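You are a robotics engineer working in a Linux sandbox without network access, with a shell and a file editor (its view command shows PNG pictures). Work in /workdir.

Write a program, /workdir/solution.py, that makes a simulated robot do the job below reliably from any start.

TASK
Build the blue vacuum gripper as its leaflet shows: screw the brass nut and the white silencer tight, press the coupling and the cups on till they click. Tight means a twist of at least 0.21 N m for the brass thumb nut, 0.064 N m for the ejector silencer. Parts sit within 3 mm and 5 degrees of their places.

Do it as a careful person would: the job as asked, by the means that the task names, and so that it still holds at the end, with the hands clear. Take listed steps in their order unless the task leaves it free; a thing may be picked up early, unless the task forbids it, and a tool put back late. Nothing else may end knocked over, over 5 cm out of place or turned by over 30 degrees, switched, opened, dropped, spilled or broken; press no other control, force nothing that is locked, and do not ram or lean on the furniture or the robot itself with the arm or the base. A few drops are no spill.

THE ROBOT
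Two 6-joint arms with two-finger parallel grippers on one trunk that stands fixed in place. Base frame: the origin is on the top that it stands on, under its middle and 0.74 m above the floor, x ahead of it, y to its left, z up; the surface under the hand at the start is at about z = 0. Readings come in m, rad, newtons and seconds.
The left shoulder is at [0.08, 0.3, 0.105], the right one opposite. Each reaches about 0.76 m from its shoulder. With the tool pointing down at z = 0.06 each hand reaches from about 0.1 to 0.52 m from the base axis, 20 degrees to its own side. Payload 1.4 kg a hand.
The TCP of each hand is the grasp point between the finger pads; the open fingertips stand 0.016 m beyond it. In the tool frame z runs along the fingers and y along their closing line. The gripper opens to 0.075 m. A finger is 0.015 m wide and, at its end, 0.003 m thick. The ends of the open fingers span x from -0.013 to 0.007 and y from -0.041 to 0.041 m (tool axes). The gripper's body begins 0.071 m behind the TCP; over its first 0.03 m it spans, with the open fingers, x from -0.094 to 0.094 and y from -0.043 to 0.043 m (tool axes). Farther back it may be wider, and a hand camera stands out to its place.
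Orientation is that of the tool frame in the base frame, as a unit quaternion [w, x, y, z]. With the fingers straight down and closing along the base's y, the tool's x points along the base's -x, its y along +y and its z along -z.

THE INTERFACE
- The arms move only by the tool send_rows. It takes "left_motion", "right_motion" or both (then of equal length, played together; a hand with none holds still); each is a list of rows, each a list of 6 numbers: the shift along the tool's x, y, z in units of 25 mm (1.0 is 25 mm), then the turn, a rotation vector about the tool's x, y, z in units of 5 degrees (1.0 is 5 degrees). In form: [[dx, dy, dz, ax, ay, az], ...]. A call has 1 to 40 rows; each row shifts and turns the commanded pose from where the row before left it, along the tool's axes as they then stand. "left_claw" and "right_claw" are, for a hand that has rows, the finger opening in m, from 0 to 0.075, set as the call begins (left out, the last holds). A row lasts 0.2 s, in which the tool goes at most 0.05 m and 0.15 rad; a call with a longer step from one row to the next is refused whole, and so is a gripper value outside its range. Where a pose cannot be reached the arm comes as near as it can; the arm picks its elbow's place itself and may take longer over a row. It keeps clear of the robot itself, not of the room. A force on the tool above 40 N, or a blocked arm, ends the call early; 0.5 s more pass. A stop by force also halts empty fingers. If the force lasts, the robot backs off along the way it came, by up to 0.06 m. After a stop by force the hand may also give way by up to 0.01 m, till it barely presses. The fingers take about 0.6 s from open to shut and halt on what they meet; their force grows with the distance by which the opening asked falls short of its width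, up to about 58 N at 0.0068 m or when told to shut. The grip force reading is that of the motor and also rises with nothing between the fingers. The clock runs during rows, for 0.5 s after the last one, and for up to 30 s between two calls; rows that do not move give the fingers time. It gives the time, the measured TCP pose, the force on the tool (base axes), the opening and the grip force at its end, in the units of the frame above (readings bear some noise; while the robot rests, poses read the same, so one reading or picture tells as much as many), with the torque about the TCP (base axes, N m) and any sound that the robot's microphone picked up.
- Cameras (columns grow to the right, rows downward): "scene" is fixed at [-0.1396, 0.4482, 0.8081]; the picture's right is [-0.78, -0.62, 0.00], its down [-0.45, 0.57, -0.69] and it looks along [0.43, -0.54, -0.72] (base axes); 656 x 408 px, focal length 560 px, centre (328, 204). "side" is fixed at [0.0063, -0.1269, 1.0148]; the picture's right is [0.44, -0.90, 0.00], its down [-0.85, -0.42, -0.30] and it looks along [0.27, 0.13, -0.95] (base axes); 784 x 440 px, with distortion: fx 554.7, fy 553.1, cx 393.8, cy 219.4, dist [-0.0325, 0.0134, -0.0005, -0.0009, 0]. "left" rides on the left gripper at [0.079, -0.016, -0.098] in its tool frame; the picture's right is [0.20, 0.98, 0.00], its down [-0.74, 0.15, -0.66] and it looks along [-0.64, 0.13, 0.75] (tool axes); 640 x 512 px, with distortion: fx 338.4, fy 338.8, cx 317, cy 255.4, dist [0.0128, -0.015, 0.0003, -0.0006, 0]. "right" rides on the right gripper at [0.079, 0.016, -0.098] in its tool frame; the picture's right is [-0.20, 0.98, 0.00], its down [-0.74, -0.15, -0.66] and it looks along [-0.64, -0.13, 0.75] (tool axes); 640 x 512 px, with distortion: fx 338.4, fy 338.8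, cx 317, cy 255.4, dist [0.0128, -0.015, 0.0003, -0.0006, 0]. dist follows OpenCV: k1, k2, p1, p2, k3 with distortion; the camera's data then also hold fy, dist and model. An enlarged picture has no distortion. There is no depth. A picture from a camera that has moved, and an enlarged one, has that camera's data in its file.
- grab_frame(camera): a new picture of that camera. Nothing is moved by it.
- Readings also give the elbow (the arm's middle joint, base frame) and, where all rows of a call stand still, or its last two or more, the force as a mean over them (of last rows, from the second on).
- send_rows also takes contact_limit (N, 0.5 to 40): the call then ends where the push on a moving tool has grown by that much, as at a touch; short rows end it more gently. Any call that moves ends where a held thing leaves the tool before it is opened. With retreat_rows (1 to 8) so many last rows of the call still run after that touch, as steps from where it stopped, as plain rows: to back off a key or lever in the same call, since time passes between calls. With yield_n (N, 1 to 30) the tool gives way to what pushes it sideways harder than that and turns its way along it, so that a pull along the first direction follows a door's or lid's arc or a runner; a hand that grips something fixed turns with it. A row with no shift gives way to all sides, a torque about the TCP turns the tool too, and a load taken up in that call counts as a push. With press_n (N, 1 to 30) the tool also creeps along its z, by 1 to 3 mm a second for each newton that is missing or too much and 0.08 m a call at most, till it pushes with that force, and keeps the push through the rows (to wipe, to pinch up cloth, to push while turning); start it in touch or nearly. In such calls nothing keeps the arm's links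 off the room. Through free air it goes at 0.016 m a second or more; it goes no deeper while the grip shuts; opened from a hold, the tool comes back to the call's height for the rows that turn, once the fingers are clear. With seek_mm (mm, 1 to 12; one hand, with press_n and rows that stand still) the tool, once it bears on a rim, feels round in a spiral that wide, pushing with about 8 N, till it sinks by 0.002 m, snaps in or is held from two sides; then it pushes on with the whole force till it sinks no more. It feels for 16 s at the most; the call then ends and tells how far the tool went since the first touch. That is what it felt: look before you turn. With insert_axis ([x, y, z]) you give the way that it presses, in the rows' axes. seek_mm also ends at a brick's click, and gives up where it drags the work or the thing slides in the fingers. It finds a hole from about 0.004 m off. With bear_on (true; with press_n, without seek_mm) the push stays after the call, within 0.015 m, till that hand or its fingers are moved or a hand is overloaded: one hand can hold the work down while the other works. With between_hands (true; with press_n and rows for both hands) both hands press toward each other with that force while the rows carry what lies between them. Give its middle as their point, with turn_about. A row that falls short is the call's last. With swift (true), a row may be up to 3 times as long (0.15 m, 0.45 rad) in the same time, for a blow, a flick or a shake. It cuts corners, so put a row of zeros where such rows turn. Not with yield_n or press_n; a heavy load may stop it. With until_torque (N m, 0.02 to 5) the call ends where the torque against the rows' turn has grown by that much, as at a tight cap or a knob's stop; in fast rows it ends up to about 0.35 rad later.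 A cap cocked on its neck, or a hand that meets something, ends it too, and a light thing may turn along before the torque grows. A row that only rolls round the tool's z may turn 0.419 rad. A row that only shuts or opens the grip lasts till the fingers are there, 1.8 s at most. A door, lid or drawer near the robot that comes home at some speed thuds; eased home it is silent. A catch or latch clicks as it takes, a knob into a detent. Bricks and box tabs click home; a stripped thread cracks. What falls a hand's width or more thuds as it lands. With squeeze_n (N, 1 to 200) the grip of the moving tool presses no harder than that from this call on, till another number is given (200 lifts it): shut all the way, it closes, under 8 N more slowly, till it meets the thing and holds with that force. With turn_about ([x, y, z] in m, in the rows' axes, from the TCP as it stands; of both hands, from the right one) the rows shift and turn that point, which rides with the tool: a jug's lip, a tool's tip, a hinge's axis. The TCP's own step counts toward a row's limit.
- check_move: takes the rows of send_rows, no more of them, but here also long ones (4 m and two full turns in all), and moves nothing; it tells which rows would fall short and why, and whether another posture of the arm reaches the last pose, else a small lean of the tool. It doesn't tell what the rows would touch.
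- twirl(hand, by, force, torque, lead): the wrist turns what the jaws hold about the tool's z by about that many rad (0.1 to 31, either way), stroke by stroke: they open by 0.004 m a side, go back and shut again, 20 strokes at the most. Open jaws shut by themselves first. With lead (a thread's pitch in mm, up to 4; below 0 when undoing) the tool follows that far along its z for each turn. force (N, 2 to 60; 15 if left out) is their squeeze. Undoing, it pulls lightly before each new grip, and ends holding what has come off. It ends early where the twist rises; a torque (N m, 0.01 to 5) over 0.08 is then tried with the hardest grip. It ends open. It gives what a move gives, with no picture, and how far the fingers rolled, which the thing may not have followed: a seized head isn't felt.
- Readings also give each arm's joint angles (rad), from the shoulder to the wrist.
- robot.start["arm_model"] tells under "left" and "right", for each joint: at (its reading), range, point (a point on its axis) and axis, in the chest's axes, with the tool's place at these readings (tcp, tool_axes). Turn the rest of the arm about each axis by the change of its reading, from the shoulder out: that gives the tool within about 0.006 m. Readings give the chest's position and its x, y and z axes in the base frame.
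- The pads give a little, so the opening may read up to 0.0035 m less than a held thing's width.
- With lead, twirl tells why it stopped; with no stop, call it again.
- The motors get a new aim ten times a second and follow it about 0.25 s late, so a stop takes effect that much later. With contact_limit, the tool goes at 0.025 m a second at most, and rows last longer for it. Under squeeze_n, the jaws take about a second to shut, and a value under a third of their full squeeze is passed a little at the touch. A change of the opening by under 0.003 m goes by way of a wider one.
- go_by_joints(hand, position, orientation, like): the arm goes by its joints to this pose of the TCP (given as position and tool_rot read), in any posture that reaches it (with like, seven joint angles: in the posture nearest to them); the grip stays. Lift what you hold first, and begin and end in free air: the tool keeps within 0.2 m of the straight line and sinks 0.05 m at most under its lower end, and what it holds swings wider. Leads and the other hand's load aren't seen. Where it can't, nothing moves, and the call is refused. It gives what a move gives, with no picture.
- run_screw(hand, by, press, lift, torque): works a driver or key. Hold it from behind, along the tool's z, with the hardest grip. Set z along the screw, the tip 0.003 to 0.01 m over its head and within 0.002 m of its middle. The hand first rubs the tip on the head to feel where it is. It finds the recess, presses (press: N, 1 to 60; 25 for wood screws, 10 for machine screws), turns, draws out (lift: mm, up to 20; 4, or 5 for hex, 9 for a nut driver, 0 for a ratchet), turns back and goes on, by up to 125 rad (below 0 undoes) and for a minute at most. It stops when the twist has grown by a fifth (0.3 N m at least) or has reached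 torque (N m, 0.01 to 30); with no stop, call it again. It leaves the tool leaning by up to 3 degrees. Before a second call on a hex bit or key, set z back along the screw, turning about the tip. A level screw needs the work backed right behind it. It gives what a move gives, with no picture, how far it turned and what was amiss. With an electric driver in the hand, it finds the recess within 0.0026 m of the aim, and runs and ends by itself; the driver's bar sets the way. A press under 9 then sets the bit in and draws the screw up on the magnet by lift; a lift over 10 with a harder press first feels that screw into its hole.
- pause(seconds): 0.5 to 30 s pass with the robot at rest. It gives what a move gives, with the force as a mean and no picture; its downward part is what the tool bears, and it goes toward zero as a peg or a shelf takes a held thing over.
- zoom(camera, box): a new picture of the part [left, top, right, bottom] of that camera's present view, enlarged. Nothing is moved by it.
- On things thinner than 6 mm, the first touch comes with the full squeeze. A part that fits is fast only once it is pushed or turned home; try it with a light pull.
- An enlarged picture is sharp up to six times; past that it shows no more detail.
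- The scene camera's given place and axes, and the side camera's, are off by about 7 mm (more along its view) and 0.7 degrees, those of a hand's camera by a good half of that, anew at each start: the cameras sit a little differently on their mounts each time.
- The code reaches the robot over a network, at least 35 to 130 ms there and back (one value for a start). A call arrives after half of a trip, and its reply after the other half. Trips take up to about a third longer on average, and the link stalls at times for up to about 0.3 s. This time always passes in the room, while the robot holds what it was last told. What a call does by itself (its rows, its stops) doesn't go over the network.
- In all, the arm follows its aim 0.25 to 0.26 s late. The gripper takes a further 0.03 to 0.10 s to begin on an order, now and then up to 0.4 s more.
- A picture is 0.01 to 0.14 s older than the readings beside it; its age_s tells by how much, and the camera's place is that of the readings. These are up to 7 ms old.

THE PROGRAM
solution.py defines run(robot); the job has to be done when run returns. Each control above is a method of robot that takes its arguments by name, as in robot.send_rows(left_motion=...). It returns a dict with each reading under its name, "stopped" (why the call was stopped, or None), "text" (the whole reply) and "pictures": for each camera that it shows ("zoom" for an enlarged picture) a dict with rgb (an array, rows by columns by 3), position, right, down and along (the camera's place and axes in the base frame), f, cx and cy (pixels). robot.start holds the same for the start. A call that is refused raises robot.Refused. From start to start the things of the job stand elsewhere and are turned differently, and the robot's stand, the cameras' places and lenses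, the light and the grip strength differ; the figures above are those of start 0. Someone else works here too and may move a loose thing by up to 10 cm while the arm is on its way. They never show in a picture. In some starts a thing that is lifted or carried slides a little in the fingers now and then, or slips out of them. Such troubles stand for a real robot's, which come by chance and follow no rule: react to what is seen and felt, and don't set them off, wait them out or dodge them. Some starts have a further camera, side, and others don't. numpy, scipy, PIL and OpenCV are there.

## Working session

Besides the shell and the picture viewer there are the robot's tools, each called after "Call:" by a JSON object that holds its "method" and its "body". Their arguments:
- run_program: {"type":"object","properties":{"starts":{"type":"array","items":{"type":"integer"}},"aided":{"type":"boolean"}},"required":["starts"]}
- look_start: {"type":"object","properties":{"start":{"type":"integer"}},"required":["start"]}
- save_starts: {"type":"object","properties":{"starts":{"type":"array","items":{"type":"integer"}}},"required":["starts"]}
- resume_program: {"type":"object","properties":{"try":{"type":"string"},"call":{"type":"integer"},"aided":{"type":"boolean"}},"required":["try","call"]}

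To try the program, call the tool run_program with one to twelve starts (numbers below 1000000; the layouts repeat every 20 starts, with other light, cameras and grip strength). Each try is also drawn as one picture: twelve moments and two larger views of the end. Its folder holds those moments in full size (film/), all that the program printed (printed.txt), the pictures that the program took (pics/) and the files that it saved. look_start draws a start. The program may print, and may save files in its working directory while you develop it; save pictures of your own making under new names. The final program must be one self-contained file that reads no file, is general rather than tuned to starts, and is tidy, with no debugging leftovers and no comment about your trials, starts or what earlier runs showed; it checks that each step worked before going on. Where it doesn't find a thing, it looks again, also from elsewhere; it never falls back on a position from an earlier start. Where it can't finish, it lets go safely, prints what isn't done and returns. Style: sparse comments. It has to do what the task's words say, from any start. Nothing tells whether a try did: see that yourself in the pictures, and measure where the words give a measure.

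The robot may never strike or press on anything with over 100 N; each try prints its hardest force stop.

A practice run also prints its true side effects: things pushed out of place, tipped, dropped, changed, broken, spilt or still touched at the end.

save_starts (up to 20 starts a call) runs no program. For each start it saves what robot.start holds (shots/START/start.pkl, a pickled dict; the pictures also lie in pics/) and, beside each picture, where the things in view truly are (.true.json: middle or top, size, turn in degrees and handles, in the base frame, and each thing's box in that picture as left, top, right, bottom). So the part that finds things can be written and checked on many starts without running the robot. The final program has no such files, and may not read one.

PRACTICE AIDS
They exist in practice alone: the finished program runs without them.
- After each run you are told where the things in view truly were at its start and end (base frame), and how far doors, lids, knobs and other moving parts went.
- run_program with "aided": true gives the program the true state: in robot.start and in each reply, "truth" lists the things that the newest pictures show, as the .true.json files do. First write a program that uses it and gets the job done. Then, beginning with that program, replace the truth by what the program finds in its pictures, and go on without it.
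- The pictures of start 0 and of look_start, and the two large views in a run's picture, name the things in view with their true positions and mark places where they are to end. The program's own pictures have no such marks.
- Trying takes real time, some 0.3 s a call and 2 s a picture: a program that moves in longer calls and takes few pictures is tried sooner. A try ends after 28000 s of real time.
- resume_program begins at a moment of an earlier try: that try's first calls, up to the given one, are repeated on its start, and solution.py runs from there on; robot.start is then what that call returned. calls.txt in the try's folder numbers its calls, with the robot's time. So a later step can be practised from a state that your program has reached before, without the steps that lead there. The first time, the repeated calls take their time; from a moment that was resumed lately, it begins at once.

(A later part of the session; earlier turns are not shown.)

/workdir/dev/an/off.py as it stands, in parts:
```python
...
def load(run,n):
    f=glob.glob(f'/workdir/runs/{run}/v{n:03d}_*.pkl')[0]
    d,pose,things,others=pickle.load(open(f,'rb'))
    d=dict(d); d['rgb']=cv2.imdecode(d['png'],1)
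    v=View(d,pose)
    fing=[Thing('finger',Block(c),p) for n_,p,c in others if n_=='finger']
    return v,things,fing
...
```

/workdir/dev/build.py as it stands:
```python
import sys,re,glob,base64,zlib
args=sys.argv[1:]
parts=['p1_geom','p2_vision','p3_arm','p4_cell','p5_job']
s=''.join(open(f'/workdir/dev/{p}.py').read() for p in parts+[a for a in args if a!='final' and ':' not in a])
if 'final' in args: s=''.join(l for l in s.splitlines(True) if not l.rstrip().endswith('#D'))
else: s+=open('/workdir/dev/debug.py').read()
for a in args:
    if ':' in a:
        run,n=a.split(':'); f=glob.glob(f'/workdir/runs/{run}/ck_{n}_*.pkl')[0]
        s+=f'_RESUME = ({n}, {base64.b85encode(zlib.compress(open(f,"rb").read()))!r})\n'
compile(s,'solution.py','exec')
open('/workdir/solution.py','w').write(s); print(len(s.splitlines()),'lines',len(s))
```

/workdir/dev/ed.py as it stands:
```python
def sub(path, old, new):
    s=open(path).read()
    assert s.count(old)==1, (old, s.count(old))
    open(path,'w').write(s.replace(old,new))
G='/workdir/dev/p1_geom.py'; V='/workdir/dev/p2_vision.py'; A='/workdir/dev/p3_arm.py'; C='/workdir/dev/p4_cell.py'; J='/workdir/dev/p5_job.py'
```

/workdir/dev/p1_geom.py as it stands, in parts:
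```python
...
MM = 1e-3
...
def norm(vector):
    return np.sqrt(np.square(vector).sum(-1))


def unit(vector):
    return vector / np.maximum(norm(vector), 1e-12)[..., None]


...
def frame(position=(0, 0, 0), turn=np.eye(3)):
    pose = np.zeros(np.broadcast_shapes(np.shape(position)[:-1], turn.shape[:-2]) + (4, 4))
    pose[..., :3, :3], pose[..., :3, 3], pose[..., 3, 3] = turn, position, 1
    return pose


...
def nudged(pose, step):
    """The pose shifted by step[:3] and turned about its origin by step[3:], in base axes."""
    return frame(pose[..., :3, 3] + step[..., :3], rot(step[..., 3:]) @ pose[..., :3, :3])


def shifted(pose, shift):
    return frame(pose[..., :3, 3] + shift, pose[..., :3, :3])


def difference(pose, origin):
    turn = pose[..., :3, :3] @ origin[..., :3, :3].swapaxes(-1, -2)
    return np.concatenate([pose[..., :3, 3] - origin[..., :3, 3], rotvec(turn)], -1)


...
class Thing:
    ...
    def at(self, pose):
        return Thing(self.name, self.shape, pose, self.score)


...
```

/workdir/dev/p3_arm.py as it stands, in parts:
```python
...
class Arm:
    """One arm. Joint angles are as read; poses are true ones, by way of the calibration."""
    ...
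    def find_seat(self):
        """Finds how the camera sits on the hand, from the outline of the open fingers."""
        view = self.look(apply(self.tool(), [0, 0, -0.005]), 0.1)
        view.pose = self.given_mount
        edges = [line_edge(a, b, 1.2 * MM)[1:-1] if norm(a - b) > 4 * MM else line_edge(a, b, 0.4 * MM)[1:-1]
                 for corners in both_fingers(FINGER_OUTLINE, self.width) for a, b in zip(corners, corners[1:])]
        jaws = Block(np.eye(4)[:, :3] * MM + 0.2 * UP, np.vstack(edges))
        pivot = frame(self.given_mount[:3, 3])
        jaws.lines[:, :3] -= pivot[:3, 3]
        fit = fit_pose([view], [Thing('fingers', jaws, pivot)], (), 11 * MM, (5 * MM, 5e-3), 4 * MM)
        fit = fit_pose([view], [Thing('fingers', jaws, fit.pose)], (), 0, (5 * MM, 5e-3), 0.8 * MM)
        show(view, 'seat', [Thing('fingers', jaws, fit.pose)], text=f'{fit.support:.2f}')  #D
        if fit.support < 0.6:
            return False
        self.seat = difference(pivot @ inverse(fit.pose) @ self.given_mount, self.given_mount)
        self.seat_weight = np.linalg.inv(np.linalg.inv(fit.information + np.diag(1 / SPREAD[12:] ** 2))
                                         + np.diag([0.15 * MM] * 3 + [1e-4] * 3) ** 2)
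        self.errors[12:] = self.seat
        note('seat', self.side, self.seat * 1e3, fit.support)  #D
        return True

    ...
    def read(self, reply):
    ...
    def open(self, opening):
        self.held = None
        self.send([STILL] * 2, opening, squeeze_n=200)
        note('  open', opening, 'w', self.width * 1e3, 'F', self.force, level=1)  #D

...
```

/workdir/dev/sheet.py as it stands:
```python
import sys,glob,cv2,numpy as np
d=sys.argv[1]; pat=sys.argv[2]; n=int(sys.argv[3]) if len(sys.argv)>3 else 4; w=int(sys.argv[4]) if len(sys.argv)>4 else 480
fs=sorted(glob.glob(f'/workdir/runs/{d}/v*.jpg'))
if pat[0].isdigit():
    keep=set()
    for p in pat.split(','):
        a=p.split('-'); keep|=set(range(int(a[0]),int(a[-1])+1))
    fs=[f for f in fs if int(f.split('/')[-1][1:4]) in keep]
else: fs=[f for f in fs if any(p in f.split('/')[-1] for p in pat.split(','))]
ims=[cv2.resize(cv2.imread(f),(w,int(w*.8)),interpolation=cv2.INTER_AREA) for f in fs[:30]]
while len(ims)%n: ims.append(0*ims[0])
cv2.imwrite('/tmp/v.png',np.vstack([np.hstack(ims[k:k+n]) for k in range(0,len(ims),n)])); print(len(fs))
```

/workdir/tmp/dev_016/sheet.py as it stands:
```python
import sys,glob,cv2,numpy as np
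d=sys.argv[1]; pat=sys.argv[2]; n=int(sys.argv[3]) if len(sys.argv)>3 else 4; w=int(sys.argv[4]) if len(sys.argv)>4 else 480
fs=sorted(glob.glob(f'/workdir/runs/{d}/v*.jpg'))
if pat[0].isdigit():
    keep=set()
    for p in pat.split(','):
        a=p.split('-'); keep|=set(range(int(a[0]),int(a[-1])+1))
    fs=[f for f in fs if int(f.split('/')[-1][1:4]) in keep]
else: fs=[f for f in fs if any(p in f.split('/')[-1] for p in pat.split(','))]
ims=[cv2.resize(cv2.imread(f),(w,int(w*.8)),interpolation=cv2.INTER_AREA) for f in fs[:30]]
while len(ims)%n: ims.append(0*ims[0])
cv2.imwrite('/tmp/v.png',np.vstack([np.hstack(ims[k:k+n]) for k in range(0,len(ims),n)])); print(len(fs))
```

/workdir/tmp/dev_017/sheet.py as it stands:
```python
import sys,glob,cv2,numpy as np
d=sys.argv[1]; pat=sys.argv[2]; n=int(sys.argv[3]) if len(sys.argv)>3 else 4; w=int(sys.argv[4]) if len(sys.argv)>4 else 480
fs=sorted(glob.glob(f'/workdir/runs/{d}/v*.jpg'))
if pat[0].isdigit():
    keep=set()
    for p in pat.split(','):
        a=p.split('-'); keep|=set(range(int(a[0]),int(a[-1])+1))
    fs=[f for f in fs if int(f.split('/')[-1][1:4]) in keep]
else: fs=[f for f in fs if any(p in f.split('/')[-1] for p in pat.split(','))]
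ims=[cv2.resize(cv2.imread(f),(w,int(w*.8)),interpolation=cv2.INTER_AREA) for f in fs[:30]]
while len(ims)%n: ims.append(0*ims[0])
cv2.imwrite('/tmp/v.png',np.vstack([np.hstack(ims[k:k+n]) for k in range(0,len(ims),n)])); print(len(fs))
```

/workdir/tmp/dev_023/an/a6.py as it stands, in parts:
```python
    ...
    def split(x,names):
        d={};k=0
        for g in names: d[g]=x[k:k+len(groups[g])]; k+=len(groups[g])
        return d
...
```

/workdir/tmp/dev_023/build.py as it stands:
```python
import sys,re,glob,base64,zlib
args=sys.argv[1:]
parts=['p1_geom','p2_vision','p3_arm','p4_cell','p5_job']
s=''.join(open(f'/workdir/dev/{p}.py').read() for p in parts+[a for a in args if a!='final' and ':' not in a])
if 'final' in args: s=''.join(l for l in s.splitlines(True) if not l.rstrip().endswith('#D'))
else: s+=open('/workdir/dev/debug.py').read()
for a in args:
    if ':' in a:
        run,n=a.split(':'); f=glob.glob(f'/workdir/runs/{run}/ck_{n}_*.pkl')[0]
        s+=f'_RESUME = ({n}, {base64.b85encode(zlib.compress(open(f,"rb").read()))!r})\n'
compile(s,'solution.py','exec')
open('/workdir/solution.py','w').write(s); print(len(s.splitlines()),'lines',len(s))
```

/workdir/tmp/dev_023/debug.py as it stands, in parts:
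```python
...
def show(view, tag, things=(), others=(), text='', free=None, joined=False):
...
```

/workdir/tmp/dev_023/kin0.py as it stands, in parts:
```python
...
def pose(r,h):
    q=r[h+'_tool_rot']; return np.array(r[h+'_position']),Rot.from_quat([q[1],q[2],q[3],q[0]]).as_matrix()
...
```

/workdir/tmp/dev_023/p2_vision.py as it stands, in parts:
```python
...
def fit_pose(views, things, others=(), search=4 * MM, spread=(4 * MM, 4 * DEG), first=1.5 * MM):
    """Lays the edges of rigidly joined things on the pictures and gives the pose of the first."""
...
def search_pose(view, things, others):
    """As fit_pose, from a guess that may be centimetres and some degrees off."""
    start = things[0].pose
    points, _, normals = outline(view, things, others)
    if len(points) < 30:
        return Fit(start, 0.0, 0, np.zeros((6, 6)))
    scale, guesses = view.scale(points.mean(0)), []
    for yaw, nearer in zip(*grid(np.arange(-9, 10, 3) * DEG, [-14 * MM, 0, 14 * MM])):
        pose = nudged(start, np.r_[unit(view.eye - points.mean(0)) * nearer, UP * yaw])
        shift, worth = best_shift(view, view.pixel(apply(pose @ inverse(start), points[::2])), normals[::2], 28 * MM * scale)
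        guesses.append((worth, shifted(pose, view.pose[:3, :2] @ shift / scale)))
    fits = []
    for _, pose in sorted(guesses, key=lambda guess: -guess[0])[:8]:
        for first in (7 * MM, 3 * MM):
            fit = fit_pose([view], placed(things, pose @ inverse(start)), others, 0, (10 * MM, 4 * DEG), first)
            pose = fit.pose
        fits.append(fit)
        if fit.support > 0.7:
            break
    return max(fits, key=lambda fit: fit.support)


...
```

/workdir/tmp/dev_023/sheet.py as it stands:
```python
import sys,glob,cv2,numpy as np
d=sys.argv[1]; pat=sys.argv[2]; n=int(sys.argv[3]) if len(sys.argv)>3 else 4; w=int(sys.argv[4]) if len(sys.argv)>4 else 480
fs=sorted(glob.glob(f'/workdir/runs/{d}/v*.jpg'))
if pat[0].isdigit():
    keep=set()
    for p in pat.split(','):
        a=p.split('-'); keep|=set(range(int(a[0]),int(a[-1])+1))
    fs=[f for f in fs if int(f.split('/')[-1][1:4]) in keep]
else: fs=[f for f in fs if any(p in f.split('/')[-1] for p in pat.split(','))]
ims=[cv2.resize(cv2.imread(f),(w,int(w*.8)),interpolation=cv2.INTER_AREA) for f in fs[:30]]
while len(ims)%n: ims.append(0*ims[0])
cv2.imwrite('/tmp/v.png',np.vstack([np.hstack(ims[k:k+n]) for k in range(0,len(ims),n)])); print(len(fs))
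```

Call:
{"method": "run_program", "body": {"starts": [37,38,57,58,101,105,110,111]}}

```text
start 37: the program ran to its end; ended at 773 s after 410 calls; force stops 0; side effects: none; picture: runs/028_start37/film.png
truly, at the start (base frame, m): cup stem middle [0.262, 0.076, 0.024], turned 65.0 degrees; cup stem middle [0.106, -0.023, 0.024], turned 8.0 degrees; cup stem middle [0.248, 0.033, 0.024], turned 154.0 degrees; cup stem middle [0.249, -0.079, 0.024], turned -107.0 degrees; clamp plate middle [0.331, -0.257, 0.005], turned -71.0 degrees; brass thumb nut middle [0.236, 0.128, 0.008], turned -122.0 degrees; ejector silencer middle [0.304, 0.111, 0.015], turned -34.0 degrees; hose coupling middle [0.181, -0.238, 0.012], turned 170.0 degrees; suction cup middle [0.431, 0.056, 0.012], turned -46.0 degrees; suction cup middle [0.18, -0.117, 0.012], turned -169.0 degrees; suction cup middle [0.161, -0.058, 0.012], turned 95.0 degrees; suction cup middle [0.408, -0.197, 0.012], turned -116.0 degrees; blue pump head middle [0.36, 0.32, 0.013], turned -90.0 degrees; inlet filter middle [0.465, 0.33, 0.02], turned -90.0 degrees; valve plate middle [0.36, 0.408, 0.005], turned -90.0 degrees; pump diaphragm middle [0.468, 0.405, 0.007], turned -90.0 degrees
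truly, at the end (base frame, m): cup stem middle [0.323, -0.01, 0.055], turned -26.0 degrees; cup stem middle [0.357, -0.01, 0.055], turned -127.0 degrees; cup stem middle [0.357, -0.1, 0.055], turned 63.0 degrees; cup stem middle [0.323, -0.1, 0.055], turned -122.0 degrees; clamp plate middle [0.339, -0.055, 0.053], turned 90.0 degrees; brass thumb nut middle [0.34, -0.055, 0.065], turned -18.0 degrees; ejector silencer middle [0.34, -0.141, 0.062], turned -98.0 degrees; hose coupling middle [0.34, 0.031, 0.059], turned 124.0 degrees; suction cup middle [0.323, -0.01, 0.083], turned -61.0 degrees; suction cup middle [0.357, -0.1, 0.083], turned 115.0 degrees; suction cup middle [0.357, -0.01, 0.083], turned 50.0 degrees; suction cup middle [0.323, -0.1, 0.083], turned -87.0 degrees; green lens middle [0.17, -0.455, 0.028], turned -90.0 degrees; red bulb middle [0.08, -0.455, 0.014], turned -90.0 degrees; black thumb nut middle [0.235, 0.408, 0.008], turned -90.0 degrees; black thumb nut middle [0.235, 0.465, 0.008], turned -90.0 degrees
The gripper is built.

start 38: the program ran to its end; ended at 897 s after 464 calls; force stops 0; side effects: none; picture: runs/028_start38/film.png
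truly, at the start (base frame, m): cup stem middle [0.227, 0.12, 0.024], turned 49.0 degrees; cup stem middle [0.403, -0.027, 0.024], turned 148.0 degrees; cup stem middle [0.327, 0.213, 0.024], turned -104.0 degrees; cup stem middle [0.171, -0.062, 0.024], turned 120.0 degrees; clamp plate middle [0.305, -0.294, 0.005], turned -21.0 degrees; brass thumb nut middle [0.136, -0.22, 0.008], turned 71.0 degrees; ejector silencer middle [0.275, 0.155, 0.015], turned -134.0 degrees; hose coupling middle [0.436, -0.357, 0.012], turned 84.0 degrees; suction cup middle [0.087, -0.098, 0.012], turned 73.0 degrees; suction cup middle [0.141, -0.013, 0.012], turned -26.0 degrees; suction cup middle [0.419, -0.212, 0.012], turned -144.0 degrees; suction cup middle [0.151, -0.16, 0.012], turned 100.0 degrees; inlet filter middle [0.415, 0.28, 0.02], turned -90.0 degrees; pump diaphragm middle [0.418, 0.355, 0.007], turned -90.0 degrees; blue pump head middle [0.31, 0.27, 0.013], turned -90.0 degrees; valve plate middle [0.31, 0.358, 0.005], turned -90.0 degrees
truly, at the end (base frame, m): cup stem middle [0.273, -0.06, 0.055], turned -42.0 degrees; cup stem middle [0.307, -0.06, 0.055], turned 87.0 degrees; cup stem middle [0.272, -0.15, 0.055], turned -165.0 degrees; cup stem middle [0.307, -0.15, 0.055], turned 74.0 degrees; clamp plate middle [0.289, -0.104, 0.053], turned 90.0 degrees; brass thumb nut middle [0.29, -0.105, 0.065], turned -47.0 degrees; ejector silencer middle [0.289, -0.191, 0.062], turned 14.0 degrees; hose coupling middle [0.29, -0.019, 0.059], turned 174.0 degrees; suction cup middle [0.273, -0.06, 0.083], turned 28.0 degrees; suction cup middle [0.272, -0.15, 0.083], turned -102.0 degrees; suction cup middle [0.307, -0.15, 0.083], turned 153.0 degrees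; suction cup middle [0.307, -0.06, 0.083], turned 101.0 degrees; black thumb nut middle [0.185, 0.415, 0.008], turned -90.0 degrees; green lens middle [0.12, -0.505, 0.028], turned -90.0 degrees; link pipe middle [0.185, 0.525, 0.013], turned -90.0 degrees; pump drive middle [0.29, 0.525, 0.05], turned -90.0 degrees
The gripper is built.

start 57: the program ran to its end; ended at 742 s after 405 calls; force stops 0; side effects: none; picture: runs/028_start57/film.png
truly, at the start (base frame, m): cup stem middle [0.262, 0.076, 0.024], turned 65.0 degrees; cup stem middle [0.106, -0.023, 0.024], turned 8.0 degrees; cup stem middle [0.248, 0.033, 0.024], turned 154.0 degrees; cup stem middle [0.249, -0.079, 0.024], turned -107.0 degrees; clamp plate middle [0.331, -0.257, 0.005], turned -71.0 degrees; brass thumb nut middle [0.236, 0.128, 0.008], turned -122.0 degrees; ejector silencer middle [0.304, 0.111, 0.015], turned -34.0 degrees; hose coupling middle [0.181, -0.238, 0.012], turned 170.0 degrees; suction cup middle [0.431, 0.056, 0.012], turned -46.0 degrees; suction cup middle [0.18, -0.117, 0.012], turned -169.0 degrees; suction cup middle [0.161, -0.058, 0.012], turned 95.0 degrees; suction cup middle [0.408, -0.197, 0.012], turned -116.0 degrees; blue pump head middle [0.36, 0.32, 0.013], turned -90.0 degrees; inlet filter middle [0.465, 0.33, 0.02], turned -90.0 degrees; valve plate middle [0.36, 0.408, 0.005], turned -90.0 degrees; pump diaphragm middle [0.468, 0.405, 0.007], turned -90.0 degrees
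truly, at the end (base frame, m): cup stem middle [0.323, -0.01, 0.055], turned 139.0 degrees; cup stem middle [0.357, -0.01, 0.055], turned -128.0 degrees; cup stem middle [0.356, -0.1, 0.055], turned 78.0 degrees; cup stem middle [0.322, -0.1, 0.055], turned 163.0 degrees; clamp plate middle [0.339, -0.054, 0.053], turned 90.0 degrees; brass thumb nut middle [0.34, -0.055, 0.065], turned -8.0 degrees; ejector silencer middle [0.34, -0.141, 0.062], turned -104.0 degrees; hose coupling middle [0.34, 0.031, 0.059], turned 125.0 degrees; suction cup middle [0.323, -0.01, 0.083], turned -46.0 degrees; suction cup middle [0.356, -0.1, 0.083], turned 114.0 degrees; suction cup middle [0.357, -0.01, 0.083], turned 48.0 degrees; suction cup middle [0.322, -0.1, 0.083], turned -146.0 degrees; green lens middle [0.17, -0.455, 0.028], turned -90.0 degrees; red bulb middle [0.08, -0.455, 0.014], turned -90.0 degrees; black thumb nut middle [0.235, 0.465, 0.008], turned -90.0 degrees; terminal housing middle [0.11, -0.545, 0.026], turned -90.0 degrees
The gripper is built.

start 58: the program ran to its end; ended at 64 s after 42 calls; force stops 0; side effects: none; picture: runs/028_start58/film.png
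truly, at the start (base frame, m): cup stem middle [0.227, 0.12, 0.024], turned 49.0 degrees; cup stem middle [0.403, -0.027, 0.024], turned 148.0 degrees; cup stem middle [0.327, 0.213, 0.024], turned -104.0 degrees; cup stem middle [0.171, -0.062, 0.024], turned 120.0 degrees; clamp plate middle [0.305, -0.294, 0.005], turned -21.0 degrees; brass thumb nut middle [0.136, -0.22, 0.008], turned 71.0 degrees; ejector silencer middle [0.275, 0.155, 0.015], turned -134.0 degrees; hose coupling middle [0.436, -0.357, 0.012], turned 84.0 degrees; suction cup middle [0.087, -0.098, 0.012], turned 73.0 degrees; suction cup middle [0.141, -0.013, 0.012], turned -26.0 degrees; suction cup middle [0.419, -0.212, 0.012], turned -144.0 degrees; suction cup middle [0.151, -0.16, 0.012], turned 100.0 degrees; inlet filter middle [0.415, 0.28, 0.02], turned -90.0 degrees; pump diaphragm middle [0.418, 0.355, 0.007], turned -90.0 degrees; blue pump head middle [0.31, 0.27, 0.013], turned -90.0 degrees; valve plate middle [0.31, 0.358, 0.005], turned -90.0 degrees
truly, at the end (base frame, m): cup stem middle [0.227, 0.12, 0.024], turned 49.0 degrees; cup stem middle [0.403, -0.027, 0.024], turned 148.0 degrees; cup stem middle [0.327, 0.213, 0.024], turned -104.0 degrees; cup stem middle [0.171, -0.062, 0.024], turned 120.0 degrees; clamp plate middle [0.305, -0.294, 0.005], turned -21.0 degrees; brass thumb nut middle [0.136, -0.22, 0.008], turned 71.0 degrees; ejector silencer middle [0.275, 0.155, 0.015], turned -134.0 degrees; hose coupling middle [0.436, -0.357, 0.012], turned 84.0 degrees; suction cup middle [0.087, -0.098, 0.012], turned 73.0 degrees; suction cup middle [0.141, -0.013, 0.012], turned -26.0 degrees; suction cup middle [0.419, -0.212, 0.012], turned -144.0 degrees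; suction cup middle [0.151, -0.16, 0.012], turned 100.0 degrees; green lens middle [0.12, -0.505, 0.028], turned -90.0 degrees; black thumb nut middle [0.185, 0.358, 0.008], turned -90.0 degrees; link pipe middle [0.185, 0.525, 0.013], turned -90.0 degrees; pump drive middle [0.29, 0.525, 0.05], turned -90.0 degrees
Stopped: the right hand could not be calibrated on the body.
Not fitted: 4 x stem, 1 x plate, 1 x nut, 1 x silencer, 1 x coupling, 4 x cup.

start 101: the program ran to its end; ended at 794 s after 410 calls; force stops 0; side effects: none; picture: runs/028_start101/film.png
truly, at the start (base frame, m): cup stem middle [0.205, -0.112, 0.024], turned 174.0 degrees; cup stem middle [0.436, -0.037, 0.024], turned -81.0 degrees; cup stem middle [0.208, -0.061, 0.024], turned 56.0 degrees; cup stem middle [0.257, -0.055, 0.024], turned 90.0 degrees; clamp plate middle [0.379, -0.27, 0.005], turned 1.0 degrees; brass thumb nut middle [0.339, -0.192, 0.008], turned -87.0 degrees; ejector silencer middle [0.127, 0.049, 0.015], turned 127.0 degrees; hose coupling middle [0.449, 0.016, 0.012], turned -44.0 degrees; suction cup middle [0.199, 0.045, 0.012], turned -56.0 degrees; suction cup middle [0.315, 0.243, 0.012], turned 94.0 degrees; suction cup middle [0.346, -0.342, 0.012], turned -74.0 degrees; suction cup middle [0.307, 0.076, 0.012], turned -100.0 degrees; blue pump head middle [0.36, 0.32, 0.013], turned -90.0 degrees; inlet filter middle [0.465, 0.33, 0.02], turned -90.0 degrees; valve plate middle [0.36, 0.408, 0.005], turned -90.0 degrees; pump diaphragm middle [0.468, 0.405, 0.007], turned -90.0 degrees
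truly, at the end (base frame, m): cup stem middle [0.357, -0.01, 0.055], turned 68.0 degrees; cup stem middle [0.357, -0.1, 0.055], turned 174.0 degrees; cup stem middle [0.323, -0.01, 0.055], turned 100.0 degrees; cup stem middle [0.323, -0.1, 0.055], turned 74.0 degrees; clamp plate middle [0.339, -0.054, 0.053], turned 90.0 degrees; brass thumb nut middle [0.34, -0.055, 0.065], turned 68.0 degrees; ejector silencer middle [0.34, -0.141, 0.062], turned 163.0 degrees; hose coupling middle [0.34, 0.031, 0.059], turned -120.0 degrees; suction cup middle [0.357, -0.1, 0.083], turned -146.0 degrees; suction cup middle [0.357, -0.01, 0.083], turned 137.0 degrees; suction cup middle [0.323, -0.01, 0.083], turned 59.0 degrees; suction cup middle [0.323, -0.1, 0.083], turned -176.0 degrees; green lens middle [0.17, -0.455, 0.028], turned -90.0 degrees; red bulb middle [0.08, -0.455, 0.014], turned -90.0 degrees; black thumb nut middle [0.235, 0.465, 0.008], turned -90.0 degrees; terminal housing middle [0.11, -0.545, 0.026], turned -90.0 degrees
The gripper is built.

start 105: the program ran to its end; ended at 747 s after 416 calls; force stops 0; side effects: none; picture: runs/028_start105/film.png
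truly, at the start (base frame, m): cup stem middle [0.297, 0.108, 0.024], turned -174.0 degrees; cup stem middle [0.308, -0.211, 0.024], turned 110.0 degrees; cup stem middle [0.19, -0.048, 0.024], turned -176.0 degrees; cup stem middle [0.387, 0.223, 0.024], turned -35.0 degrees; clamp plate middle [0.461, -0.349, 0.005], turned -94.0 degrees; brass thumb nut middle [0.223, -0.263, 0.008], turned 86.0 degrees; ejector silencer middle [0.153, -0.069, 0.015], turned 112.0 degrees; hose coupling middle [0.314, -0.263, 0.012], turned -174.0 degrees; suction cup middle [0.234, -0.003, 0.012], turned 101.0 degrees; suction cup middle [0.466, -0.019, 0.012], turned 9.0 degrees; suction cup middle [0.372, -0.208, 0.012], turned 5.0 degrees; suction cup middle [0.129, -0.167, 0.012], turned 71.0 degrees; blue pump head middle [0.36, 0.32, 0.013], turned -90.0 degrees; inlet filter middle [0.465, 0.33, 0.02], turned -90.0 degrees; valve plate middle [0.36, 0.408, 0.005], turned -90.0 degrees; pump diaphragm middle [0.468, 0.405, 0.007], turned -90.0 degrees
truly, at the end (base frame, m): cup stem middle [0.323, -0.01, 0.055], turned -144.0 degrees; cup stem middle [0.357, -0.1, 0.055], turned 156.0 degrees; cup stem middle [0.323, -0.1, 0.055], turned -145.0 degrees; cup stem middle [0.357, -0.01, 0.055], turned 10.0 degrees; clamp plate middle [0.34, -0.056, 0.053], turned 90.0 degrees; brass thumb nut middle [0.34, -0.055, 0.065], turned 178.0 degrees; ejector silencer middle [0.34, -0.141, 0.062], turned 148.0 degrees; hose coupling middle [0.34, 0.031, 0.059], turned -24.0 degrees; suction cup middle [0.323, -0.1, 0.083], turned 176.0 degrees; suction cup middle [0.323, -0.01, 0.083], turned -12.0 degrees; suction cup middle [0.357, -0.1, 0.083], turned -26.0 degrees; suction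 cup middle [0.357, -0.01, 0.083], turned 71.0 degrees; green lens middle [0.17, -0.455, 0.028], turned -90.0 degrees; black thumb nut middle [0.235, 0.408, 0.008], turned -90.0 degrees; red bulb middle [0.08, -0.455, 0.014], turned -90.0 degrees; black thumb nut middle [0.235, 0.465, 0.008], turned -90.0 degrees
The gripper is built.

start 110: the program ran to its end; ended at 749 s after 404 calls; force stops 0; side effects: none; picture: runs/028_start110/film.png
truly, at the start (base frame, m): cup stem middle [0.419, 0.041, 0.024], turned -129.0 degrees; cup stem middle [0.474, -0.2, 0.024], turned 0.0 degrees; cup stem middle [0.205, 0.102, 0.024], turned -75.0 degrees; cup stem middle [0.181, -0.052, 0.024], turned 35.0 degrees; clamp plate middle [0.343, -0.336, 0.005], turned 19.0 degrees; brass thumb nut middle [0.357, -0.222, 0.008], turned -86.0 degrees; ejector silencer middle [0.102, -0.001, 0.015], turned -95.0 degrees; hose coupling middle [0.434, -0.182, 0.012], turned 161.0 degrees; suction cup middle [0.269, 0.187, 0.012], turned -158.0 degrees; suction cup middle [0.454, 0.238, 0.012], turned -139.0 degrees; suction cup middle [0.463, -0.302, 0.012], turned 159.0 degrees; suction cup middle [0.176, -0.176, 0.012], turned 122.0 degrees; blue pump head middle [0.36, 0.32, 0.013], turned -90.0 degrees; inlet filter middle [0.465, 0.33, 0.02], turned -90.0 degrees; valve plate middle [0.36, 0.408, 0.005], turned -90.0 degrees; pump diaphragm middle [0.468, 0.405, 0.007], turned -90.0 degrees
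truly, at the end (base frame, m): cup stem middle [0.323, -0.01, 0.055], turned 66.0 degrees; cup stem middle [0.323, -0.1, 0.055], turned -29.0 degrees; cup stem middle [0.357, -0.01, 0.055], turned 31.0 degrees; cup stem middle [0.357, -0.1, 0.055], turned 4.0 degrees; clamp plate middle [0.34, -0.054, 0.053], turned 90.0 degrees; brass thumb nut middle [0.34, -0.055, 0.065], turned -22.0 degrees; ejector silencer middle [0.34, -0.141, 0.062], turned -37.0 degrees; hose coupling middle [0.34, 0.031, 0.059], turned 71.0 degrees; suction cup middle [0.323, -0.01, 0.083], turned -98.0 degrees; suction cup middle [0.357, -0.01, 0.083], turned -109.0 degrees; suction cup middle [0.357, -0.1, 0.083], turned -171.0 degrees; suction cup middle [0.323, -0.1, 0.083], turned 92.0 degrees; green lens middle [0.17, -0.455, 0.028], turned -90.0 degrees; red bulb middle [0.08, -0.455, 0.014], turned -90.0 degrees; terminal housing middle [0.11, -0.545, 0.026], turned -90.0 degrees; top cover middle [0.21, -0.555, 0.008], turned -90.0 degrees
The gripper is built.

start 111: the program ran to its end; ended at 804 s after 435 calls; force stops 0; side effects: none; picture: runs/028_start111/film.png
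truly, at the start (base frame, m): cup stem middle [0.392, -0.015, 0.024], turned -140.0 degrees; cup stem middle [0.078, -0.053, 0.024], turned -144.0 degrees; cup stem middle [0.165, 0.125, 0.024], turned 84.0 degrees; cup stem middle [0.399, -0.229, 0.024], turned -89.0 degrees; clamp plate middle [0.23, -0.297, 0.005], turned -101.0 degrees; brass thumb nut middle [0.379, -0.163, 0.008], turned -160.0 degrees; ejector silencer middle [0.145, -0.01, 0.015], turned 169.0 degrees; hose coupling middle [0.174, -0.109, 0.012], turned -137.0 degrees; suction cup middle [0.471, 0.184, 0.012], turned 4.0 degrees; suction cup middle [0.209, 0.041, 0.012], turned 64.0 degrees; suction cup middle [0.34, -0.289, 0.012], turned 101.0 degrees; suction cup middle [0.406, -0.28, 0.012], turned -26.0 degrees; inlet filter middle [0.415, 0.28, 0.02], turned -90.0 degrees; pump diaphragm middle [0.418, 0.355, 0.007], turned -90.0 degrees; blue pump head middle [0.31, 0.27, 0.013], turned -90.0 degrees; valve plate middle [0.31, 0.358, 0.005], turned -90.0 degrees
truly, at the end (base frame, m): cup stem middle [0.273, -0.06, 0.055], turned 161.0 degrees; cup stem middle [0.273, -0.15, 0.055], turned -128.0 degrees; cup stem middle [0.306, -0.15, 0.055], turned -36.0 degrees; cup stem middle [0.307, -0.06, 0.055], turned -119.0 degrees; clamp plate middle [0.289, -0.105, 0.053], turned -90.0 degrees; brass thumb nut middle [0.29, -0.105, 0.065], turned -132.0 degrees; ejector silencer middle [0.29, -0.191, 0.062], turned -162.0 degrees; hose coupling middle [0.29, -0.019, 0.059], turned -152.0 degrees; suction cup middle [0.273, -0.15, 0.083], turned -39.0 degrees; suction cup middle [0.307, -0.15, 0.083], turned 19.0 degrees; suction cup middle [0.273, -0.06, 0.083], turned 131.0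 degrees; suction cup middle [0.307, -0.06, 0.083], turned -101.0 degrees; green lens middle [0.12, -0.505, 0.028], turned -90.0 degrees; black thumb nut middle [0.185, 0.415, 0.008], turned -90.0 degrees; link pipe middle [0.185, 0.525, 0.013], turned -90.0 degrees; black thumb nut middle [0.185, 0.358, 0.008], turned -90.0 degrees
The gripper is built.
```

```bash
cd /workdir; grep -v '^  ' runs/028_start58/log.txt | cut -c1-220; for d in runs/028_*; do echo $d $(grep -c TROUBLE $d/log.txt) $(grep -E 'TROUBLE|SLIP' $d/log.txt | cut -c1-100); done; python dev/sheet.py 028_start58 seat,find 3 640
```

```text
[9 #8] body right 0.68 182 [ -5.8 -12.3  11.2  56.6 -38.   54. ]
[16 #12] body right 0.88 325 [-3.9 -7.6 -4.1  1.7 17.4  2.9]
[16 #13] observe right 630 ['rac0', 'cup0', 'ste0', 'cou0']
[23 #16] body right 0.83 310 [ 3.  -1.2  2.3 -0.5 -6.7  0.6]
[23 #17] observe right 522 ['rac0', 'cup0', 'ste0', 'cou0', 'pla0']
[29 #20] body right 0.85 316 [ 1.4 -0.9  0.1  3.6  3.9  1.7]
[29 #21] observe right 514 ['rac0', 'cup0', 'ste0', 'cou0', 'pla0']
[35 #24] body right 0.85 314 [-1.7  2.1 -1.5  0.7 -0.3 -1. ]
[35 #25] observe right 498 ['rac0', 'cup0', 'ste0', 'cou0', 'pla0']
[41 #28] body right 0.88 329 [ 0.  -0.1 -0.1  1.7  5.  -0.1]
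[41 #29] observe right 473 ['rac0', 'cup0', 'ste0', 'cou0', 'pla0', 'sil0', 'ste0']
[47 #32] body right 0.89 329 [-0.21  0.04  0.56  0.14 -1.28  0.45]
[47 #33] observe right 440 ['rac0', 'cup0', 'ste0', 'cou0', 'pla0', 'sil0', 'ste0', 'ste0', 'ste0']
[52 #36] body right 0.81 304 [-0.  -0.4 -0.1 -0.6 -0.2  2.1]
[52 #37] observe right 396 ['rac0', 'cup0', 'ste0', 'cou0', 'pla0', 'sil0', 'ste0', 'ste0', 'ste0', 'cup0']
[58 #40] body right 0.88 299 [-0.1 -0.4 -0.8  4.8  0.1 -3. ]
[58 #41] observe right 394 ['rac0', 'cup0', 'ste0', 'cou0', 'pla0', 'sil0', 'ste0', 'ste0', 'ste0', 'cup0']
[58 #41] calibrated right [ 0.2 -6.8  6.9 54.9 28.8 -0.8  0.   0.  -1.2 -3.1 -4.7  0.   7.2  7.5 -8.2  0.9  5.2 -1.2] [ 290.9 -104.    44.5   -1.8    7.6   -7.9]
[64 #42] cpu 31
runs/028_start101 0
runs/028_start105 0
runs/028_start110 0
runs/028_start111 1 [780 #423] TROUBLE the cup is not home
runs/028_start37 0
runs/028_start38 1 [285 #140] TROUBLE the stem would not go into its place
runs/028_start57 0
runs/028_start58 0
10
```

View /tmp/v.png

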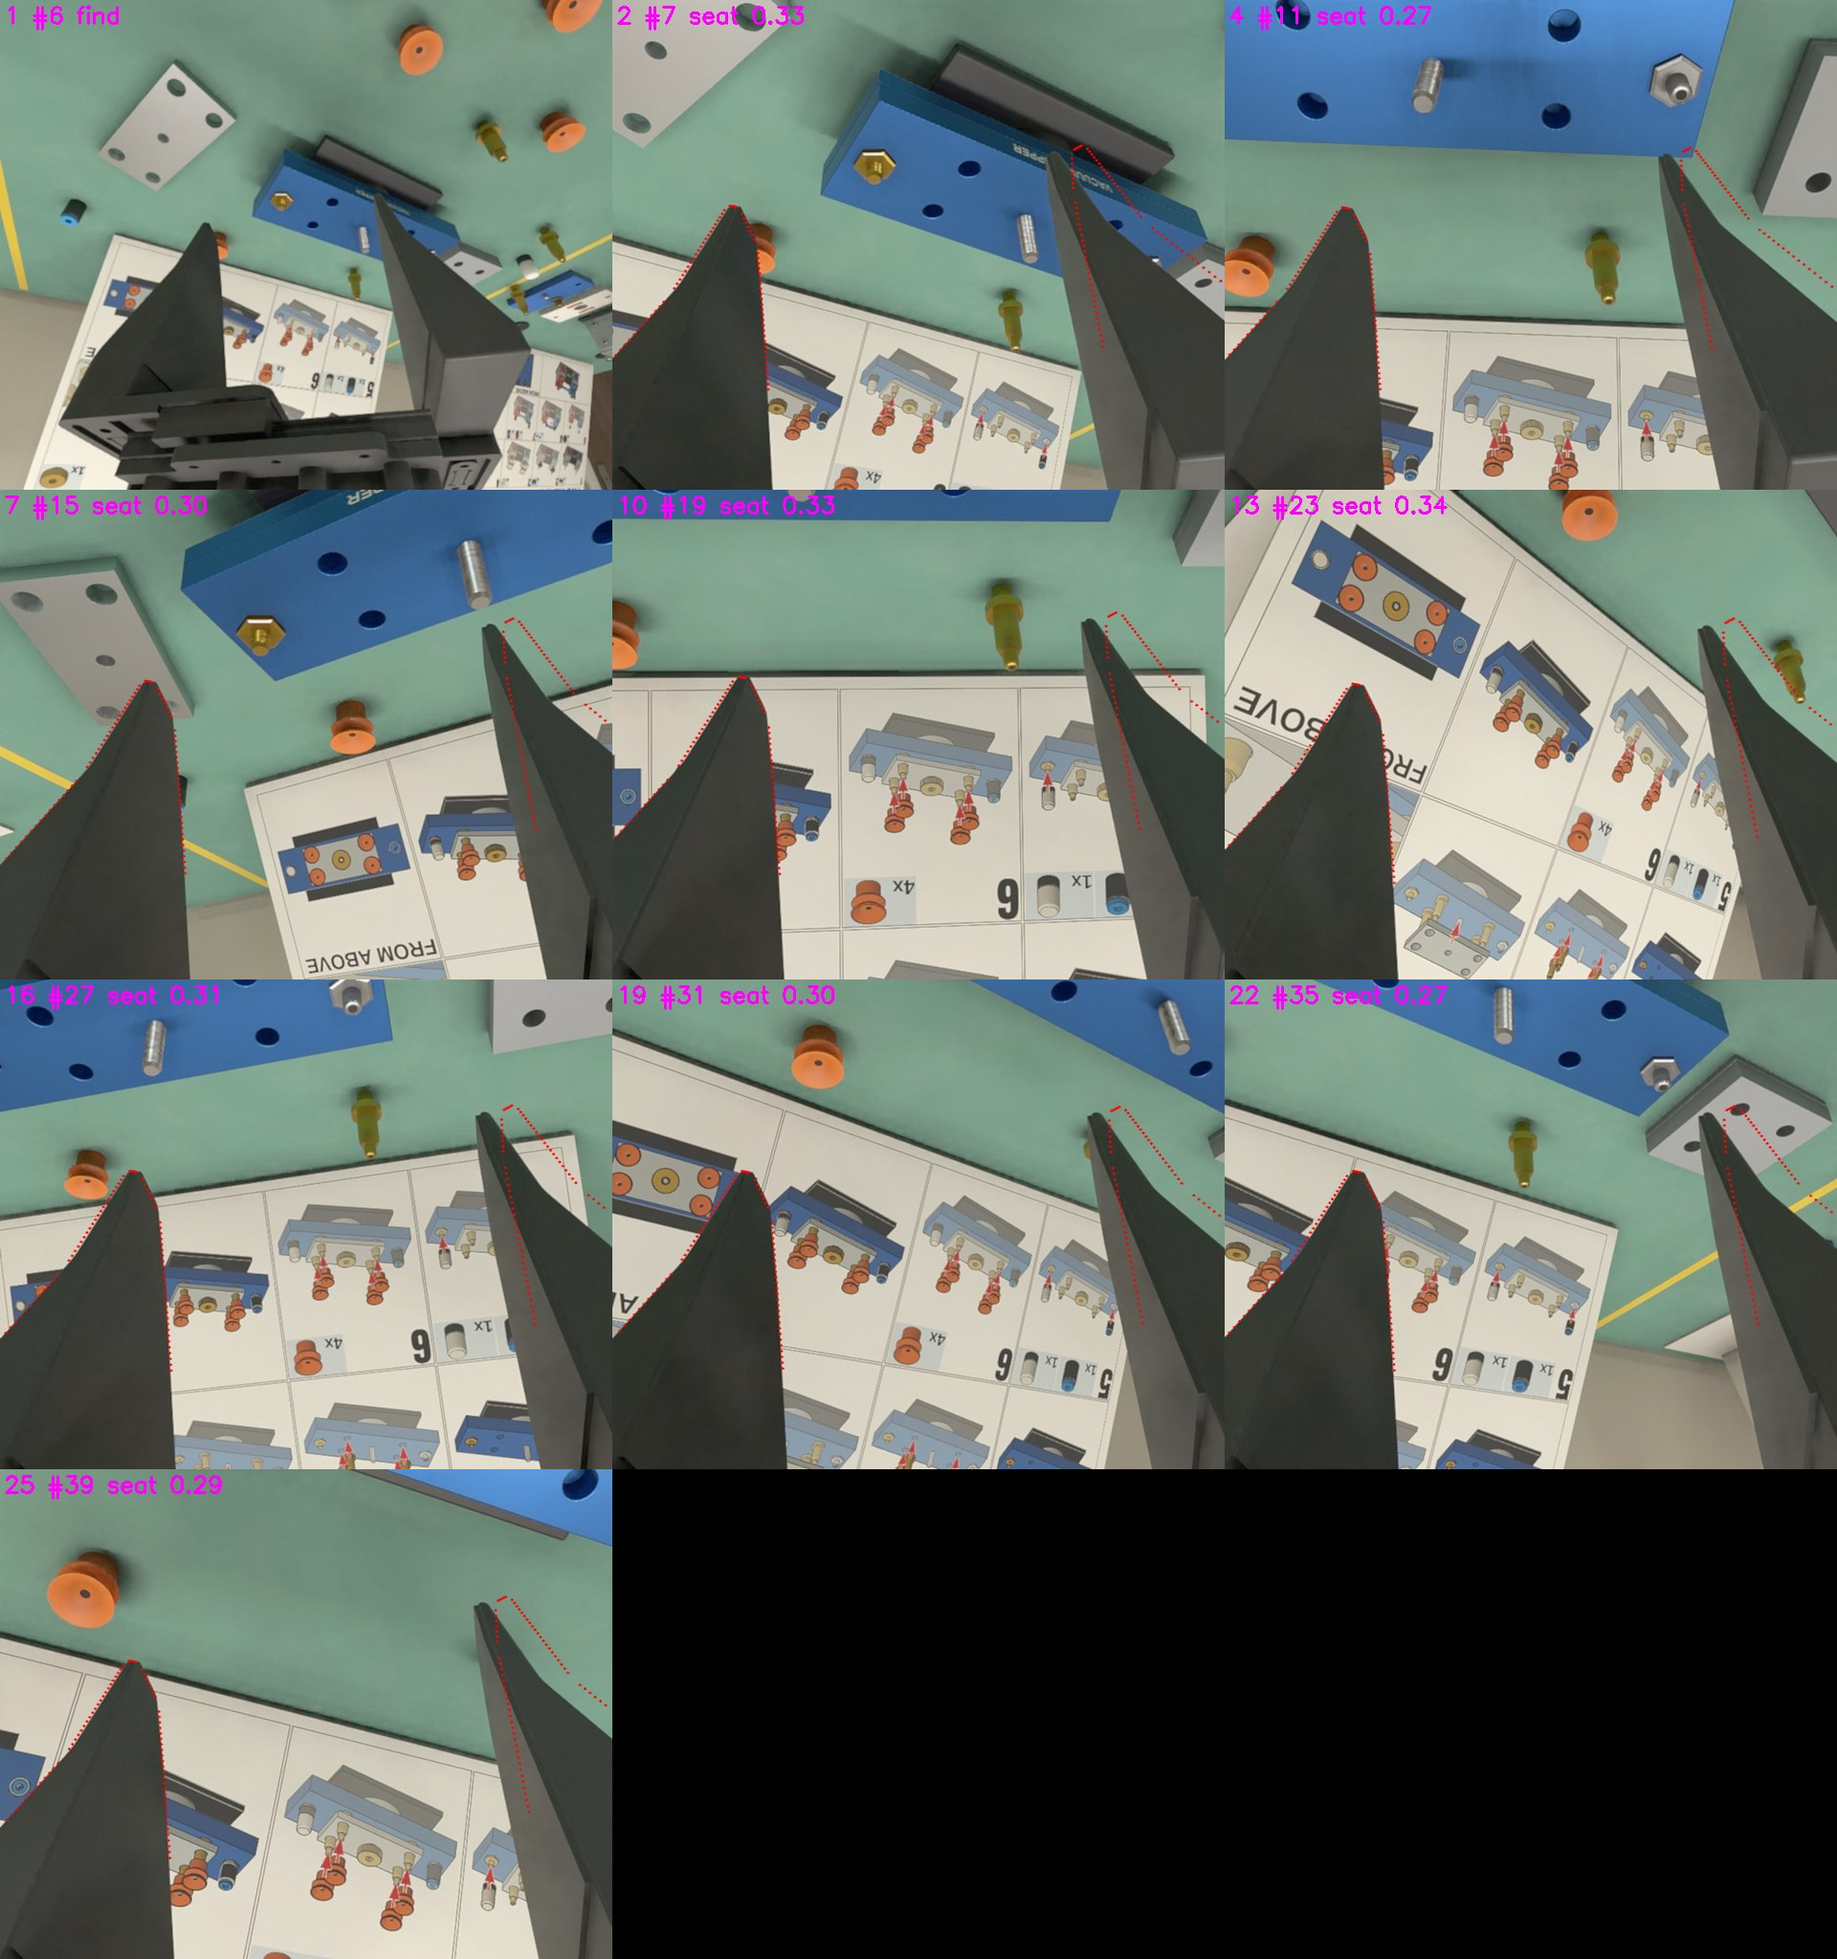

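```bash
cd /workdir; grep -h '\] seat ' runs/02[0-8]_*/log.txt | sed 's/.*seat //' | python -c "
import sys,numpy as np,re
R=[]
for l in sys.stdin:
    v=[float(x) for x in re.findall(r'-?\d+\.?\d*',l)]
    if len(v)==7: R.append(v+[l.startswith('right')])
R=np.array(R); np.set_printoptions(precision=2,suppress=True,linewidth=200)
print(len(R),R.mean(0),R.std(0)); print(R[np.argsort(-np.linalg.norm(R[:,:3],axis=1))[:8]]); print(np.sort(R[:,6])[:10])
"; ls shots | tr '\n' ' '; du -sh shots runs; df -h /workdir | tail -1
```

```text
70 [ 0.57 -0.02  0.77 -0.79 -0.9   0.65  0.88  0.5 ] [3.6  2.68 3.36 2.87 2.55 2.3  0.05 0.5 ]
[[-6.8  -5.2   6.2  -4.3  -0.2   0.3   0.92  1.  ]
 [-8.7   2.8   4.7  -2.3   2.1   4.2   0.9   0.  ]
 [ 8.7   2.8  -3.1  -4.6  -3.    2.8   0.9   1.  ]
 [-4.8  -3.1   7.7  -0.4  -2.9   0.2   0.9   1.  ]
 [ 7.3  -4.9  -0.2   3.1  -2.1  -1.5   0.88  0.  ]
 [ 7.7  -0.7  -3.3  -0.9  -4.   -0.4   0.85  1.  ]
 [ 5.6  -5.6  -0.8  -4.7  -2.    3.1   0.93  1.  ]
 [ 5.1  -3.4  -5.   -2.9   2.3  -0.7   0.9   0.  ]]
[0.71 0.73 0.76 0.78 0.79 0.8  0.81 0.81 0.81 0.82]
0 1 10 11 12 13 14 15 16 17 18 19 2 3 4 5 6 7 8 9 106M	shots
3.0G	runs
/dev/vda        252G  4.7G   77G   6% /
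```

Call:
{"method": "save_starts", "body": {"starts": [58,200,201,202,203,204,205,206,207,208,209,210,211,212,213,214,215,216,217,218]}}

```text
shots/58: start.pkl, pics/000_scene.true.json, pics/000_right.true.json, pics/000_left.true.json, pics/000_side.true.json
shots/200: start.pkl, pics/000_scene.true.json, pics/000_right.true.json, pics/000_left.true.json, pics/000_side.true.json
shots/201: start.pkl, pics/000_scene.true.json, pics/000_right.true.json, pics/000_left.true.json, pics/000_side.true.json
shots/202: start.pkl, pics/000_scene.true.json, pics/000_right.true.json, pics/000_left.true.json, pics/000_side.true.json
shots/203: start.pkl, pics/000_scene.true.json, pics/000_right.true.json, pics/000_left.true.json, pics/000_side.true.json
shots/204: start.pkl, pics/000_scene.true.json, pics/000_right.true.json, pics/000_left.true.json, pics/000_side.true.json
shots/205: start.pkl, pics/000_scene.true.json, pics/000_right.true.json, pics/000_left.true.json, pics/000_side.true.json
shots/206: start.pkl, pics/000_scene.true.json, pics/000_right.true.json, pics/000_left.true.json, pics/000_side.true.json
shots/207: start.pkl, pics/000_scene.true.json, pics/000_right.true.json, pics/000_left.true.json, pics/000_side.true.json
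shots/208: start.pkl, pics/000_scene.true.json, pics/000_right.true.json, pics/000_left.true.json, pics/000_side.true.json
shots/209: start.pkl, pics/000_scene.true.json, pics/000_right.true.json, pics/000_left.true.json, pics/000_side.true.json
shots/210: start.pkl, pics/000_scene.true.json, pics/000_right.true.json, pics/000_left.true.json, pics/000_side.true.json
shots/211: start.pkl, pics/000_scene.true.json, pics/000_right.true.json, pics/000_left.true.json, pics/000_side.true.json
shots/212: start.pkl, pics/000_scene.true.json, pics/000_right.true.json, pics/000_left.true.json, pics/000_side.true.json
shots/213: start.pkl, pics/000_scene.true.json, pics/000_right.true.json, pics/000_left.true.json, pics/000_side.true.json
shots/214: start.pkl, pics/000_scene.true.json, pics/000_right.true.json, pics/000_left.true.json, pics/000_side.true.json
shots/215: start.pkl, pics/000_scene.true.json, pics/000_right.true.json, pics/000_left.true.json, pics/000_side.true.json
shots/216: start.pkl, pics/000_scene.true.json, pics/000_right.true.json, pics/000_left.true.json, pics/000_side.true.json
shots/217: start.pkl, pics/000_scene.true.json, pics/000_right.true.json, pics/000_left.true.json, pics/000_side.true.json
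shots/218: start.pkl, pics/000_scene.true.json, pics/000_right.true.json, pics/000_left.true.json, pics/000_side.true.json
```

```bash
cd /workdir; python - <<'E'
exec(open('/workdir/dev/ed.py').read())
sub(A,'''        fit = fit_pose([view], [Thing('fingers', jaws, pivot)], (), 11 * MM, (5 * MM, 5e-3), 4 * MM)
        fit = fit_pose([view], [Thing('fingers', jaws, fit.pose)], (), 0, (5 * MM, 5e-3), 0.8 * MM)
        show(''','''        fits = []
        for nearer in np.array([0, 5, -5, 10, -10, 15, -15]) * MM:
            guess = Thing('fingers', jaws, shifted(pivot, unit(pivot[:3, 3]) * nearer))
            fit = fit_pose([view], [guess], (), 16 * MM, (5 * MM, 5e-3), 4 * MM)
            fits.append(fit_pose([view], [guess.at(fit.pose)], (), 0, (5 * MM, 5e-3), 0.8 * MM))
            if fits[-1].support > 0.75:
                break
        fit = max(fits, key=lambda fit: fit.support)
        show(''')
E
python dev/build.py; cat > /tmp/s1.py <<'E'
exec(open('/workdir/dev/an/off.py').read())
import types
note=show=lambda *a,**k:None
rng=np.random.default_rng(0)
runs=sorted(glob.glob('/workdir/runs/02[68]_*'))
bad=0;n=0
for d in runs:
    run=d.split('/')[-1]
    f=sorted(glob.glob(d+'/v*_seat.pkl'))[0]
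    v=load(run,int(f.split('/')[-1][1:4]))[0]; mount=v.pose.copy()
    a=types.SimpleNamespace(look=lambda *x:v,tool=lambda:frame(),given_mount=mount,width=0.075,errors=np.zeros(18),side='r')
    ok=Arm.find_seat(a); true=nudged(mount,a.seat) if ok else None
    out=[]
    for k in range(8):
        off=unit(rng.normal(size=3))*rng.uniform(10,18)*MM
        a.given_mount=shifted(true,off); ok2=Arm.find_seat(a)
        e=norm(difference(nudged(a.given_mount,a.seat),true)[:3])*1e3 if ok2 else 99
        out.append(round(e,1))
    print(run,difference(true,mount)*1e3,np.array(out),flush=True)
E
python /tmp/s1.py
```

```text
2052 lines 104386
026_start34 [ 3.5 -0.4  0.3 -0.6 -3.5 -0.1] [0.2 0.2 0.2 0.2 0.2 0.2 0.1 0.2]
026_start35 [ 6.2  2.7 -4.  -4.2 -0.8  0.7] [0.2 0.2 0.1 0.2 0.2 0.2 0.2 0.2]
026_start36 [ 3.6 -0.7  1.5 -0.1 -1.2  1.3] [0.1 0.1 0.2 0.2 0.1 0.2 0.1 0.1]
026_start39 [ 0.6  0.4  2.5 -0.1  2.9 -2. ] [0.2 0.2 0.2 0.1 0.1 0.2 0.2 0.2]
026_start72 [-1.8  5.6 -4.9 -0.1 -1.9  0.6] [0.1 0.1 0.1 0.1 0.1 0.1 0.1 0.1]
026_start83 [ 1.9  2.4 -2.1  0.1 -1.8  0.3] [0.1 0.  0.1 0.1 0.1 0.1 0.1 0.1]
028_start101 [ 1.3 -0.6 -1.6  0.8  0.4  1.5] [0.2 0.2 0.2 0.2 0.2 0.2 0.2 0.2]
028_start105 [ 1.7  5.4  2.1  1.8  0.4 -3.1] [0.2 0.2 0.2 0.2 0.2 0.2 0.2 0.2]
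028_start110 [ 0.9 -0.6 -2.8  1.8 -3.9 -1.2] [0.1 0.1 0.1 0.1 0.1 0.1 0.1 0.1]
028_start111 [-0.9  0.  -1.3  2.6  1.7 -1.2] [0.7 0.6 0.7 0.7 0.2 0.7 0.7 0.6]
028_start37 [ 3.  -3.1 -3.9  2.  -1.9 -1.9] [0.2 0.2 0.2 0.2 0.2 0.2 0.2 0.2]
028_start38 [-5.3  1.2  4.9  1.1 -3.3 -0.2] [0.3 0.3 0.3 0.3 0.3 0.3 0.3 0.3]
028_start57 [ 1.4  2.3  5.4  5.   2.4 -4. ] [0.4 0.4 0.4 0.3 0.4 0.4 0.4 0.4]
028_start58 [ 7.5  8.  -5.9  1.5  0.9 -0.6] [0.1 0.1 0.1 0.1 0.  0.1 0.1 0. ]
```

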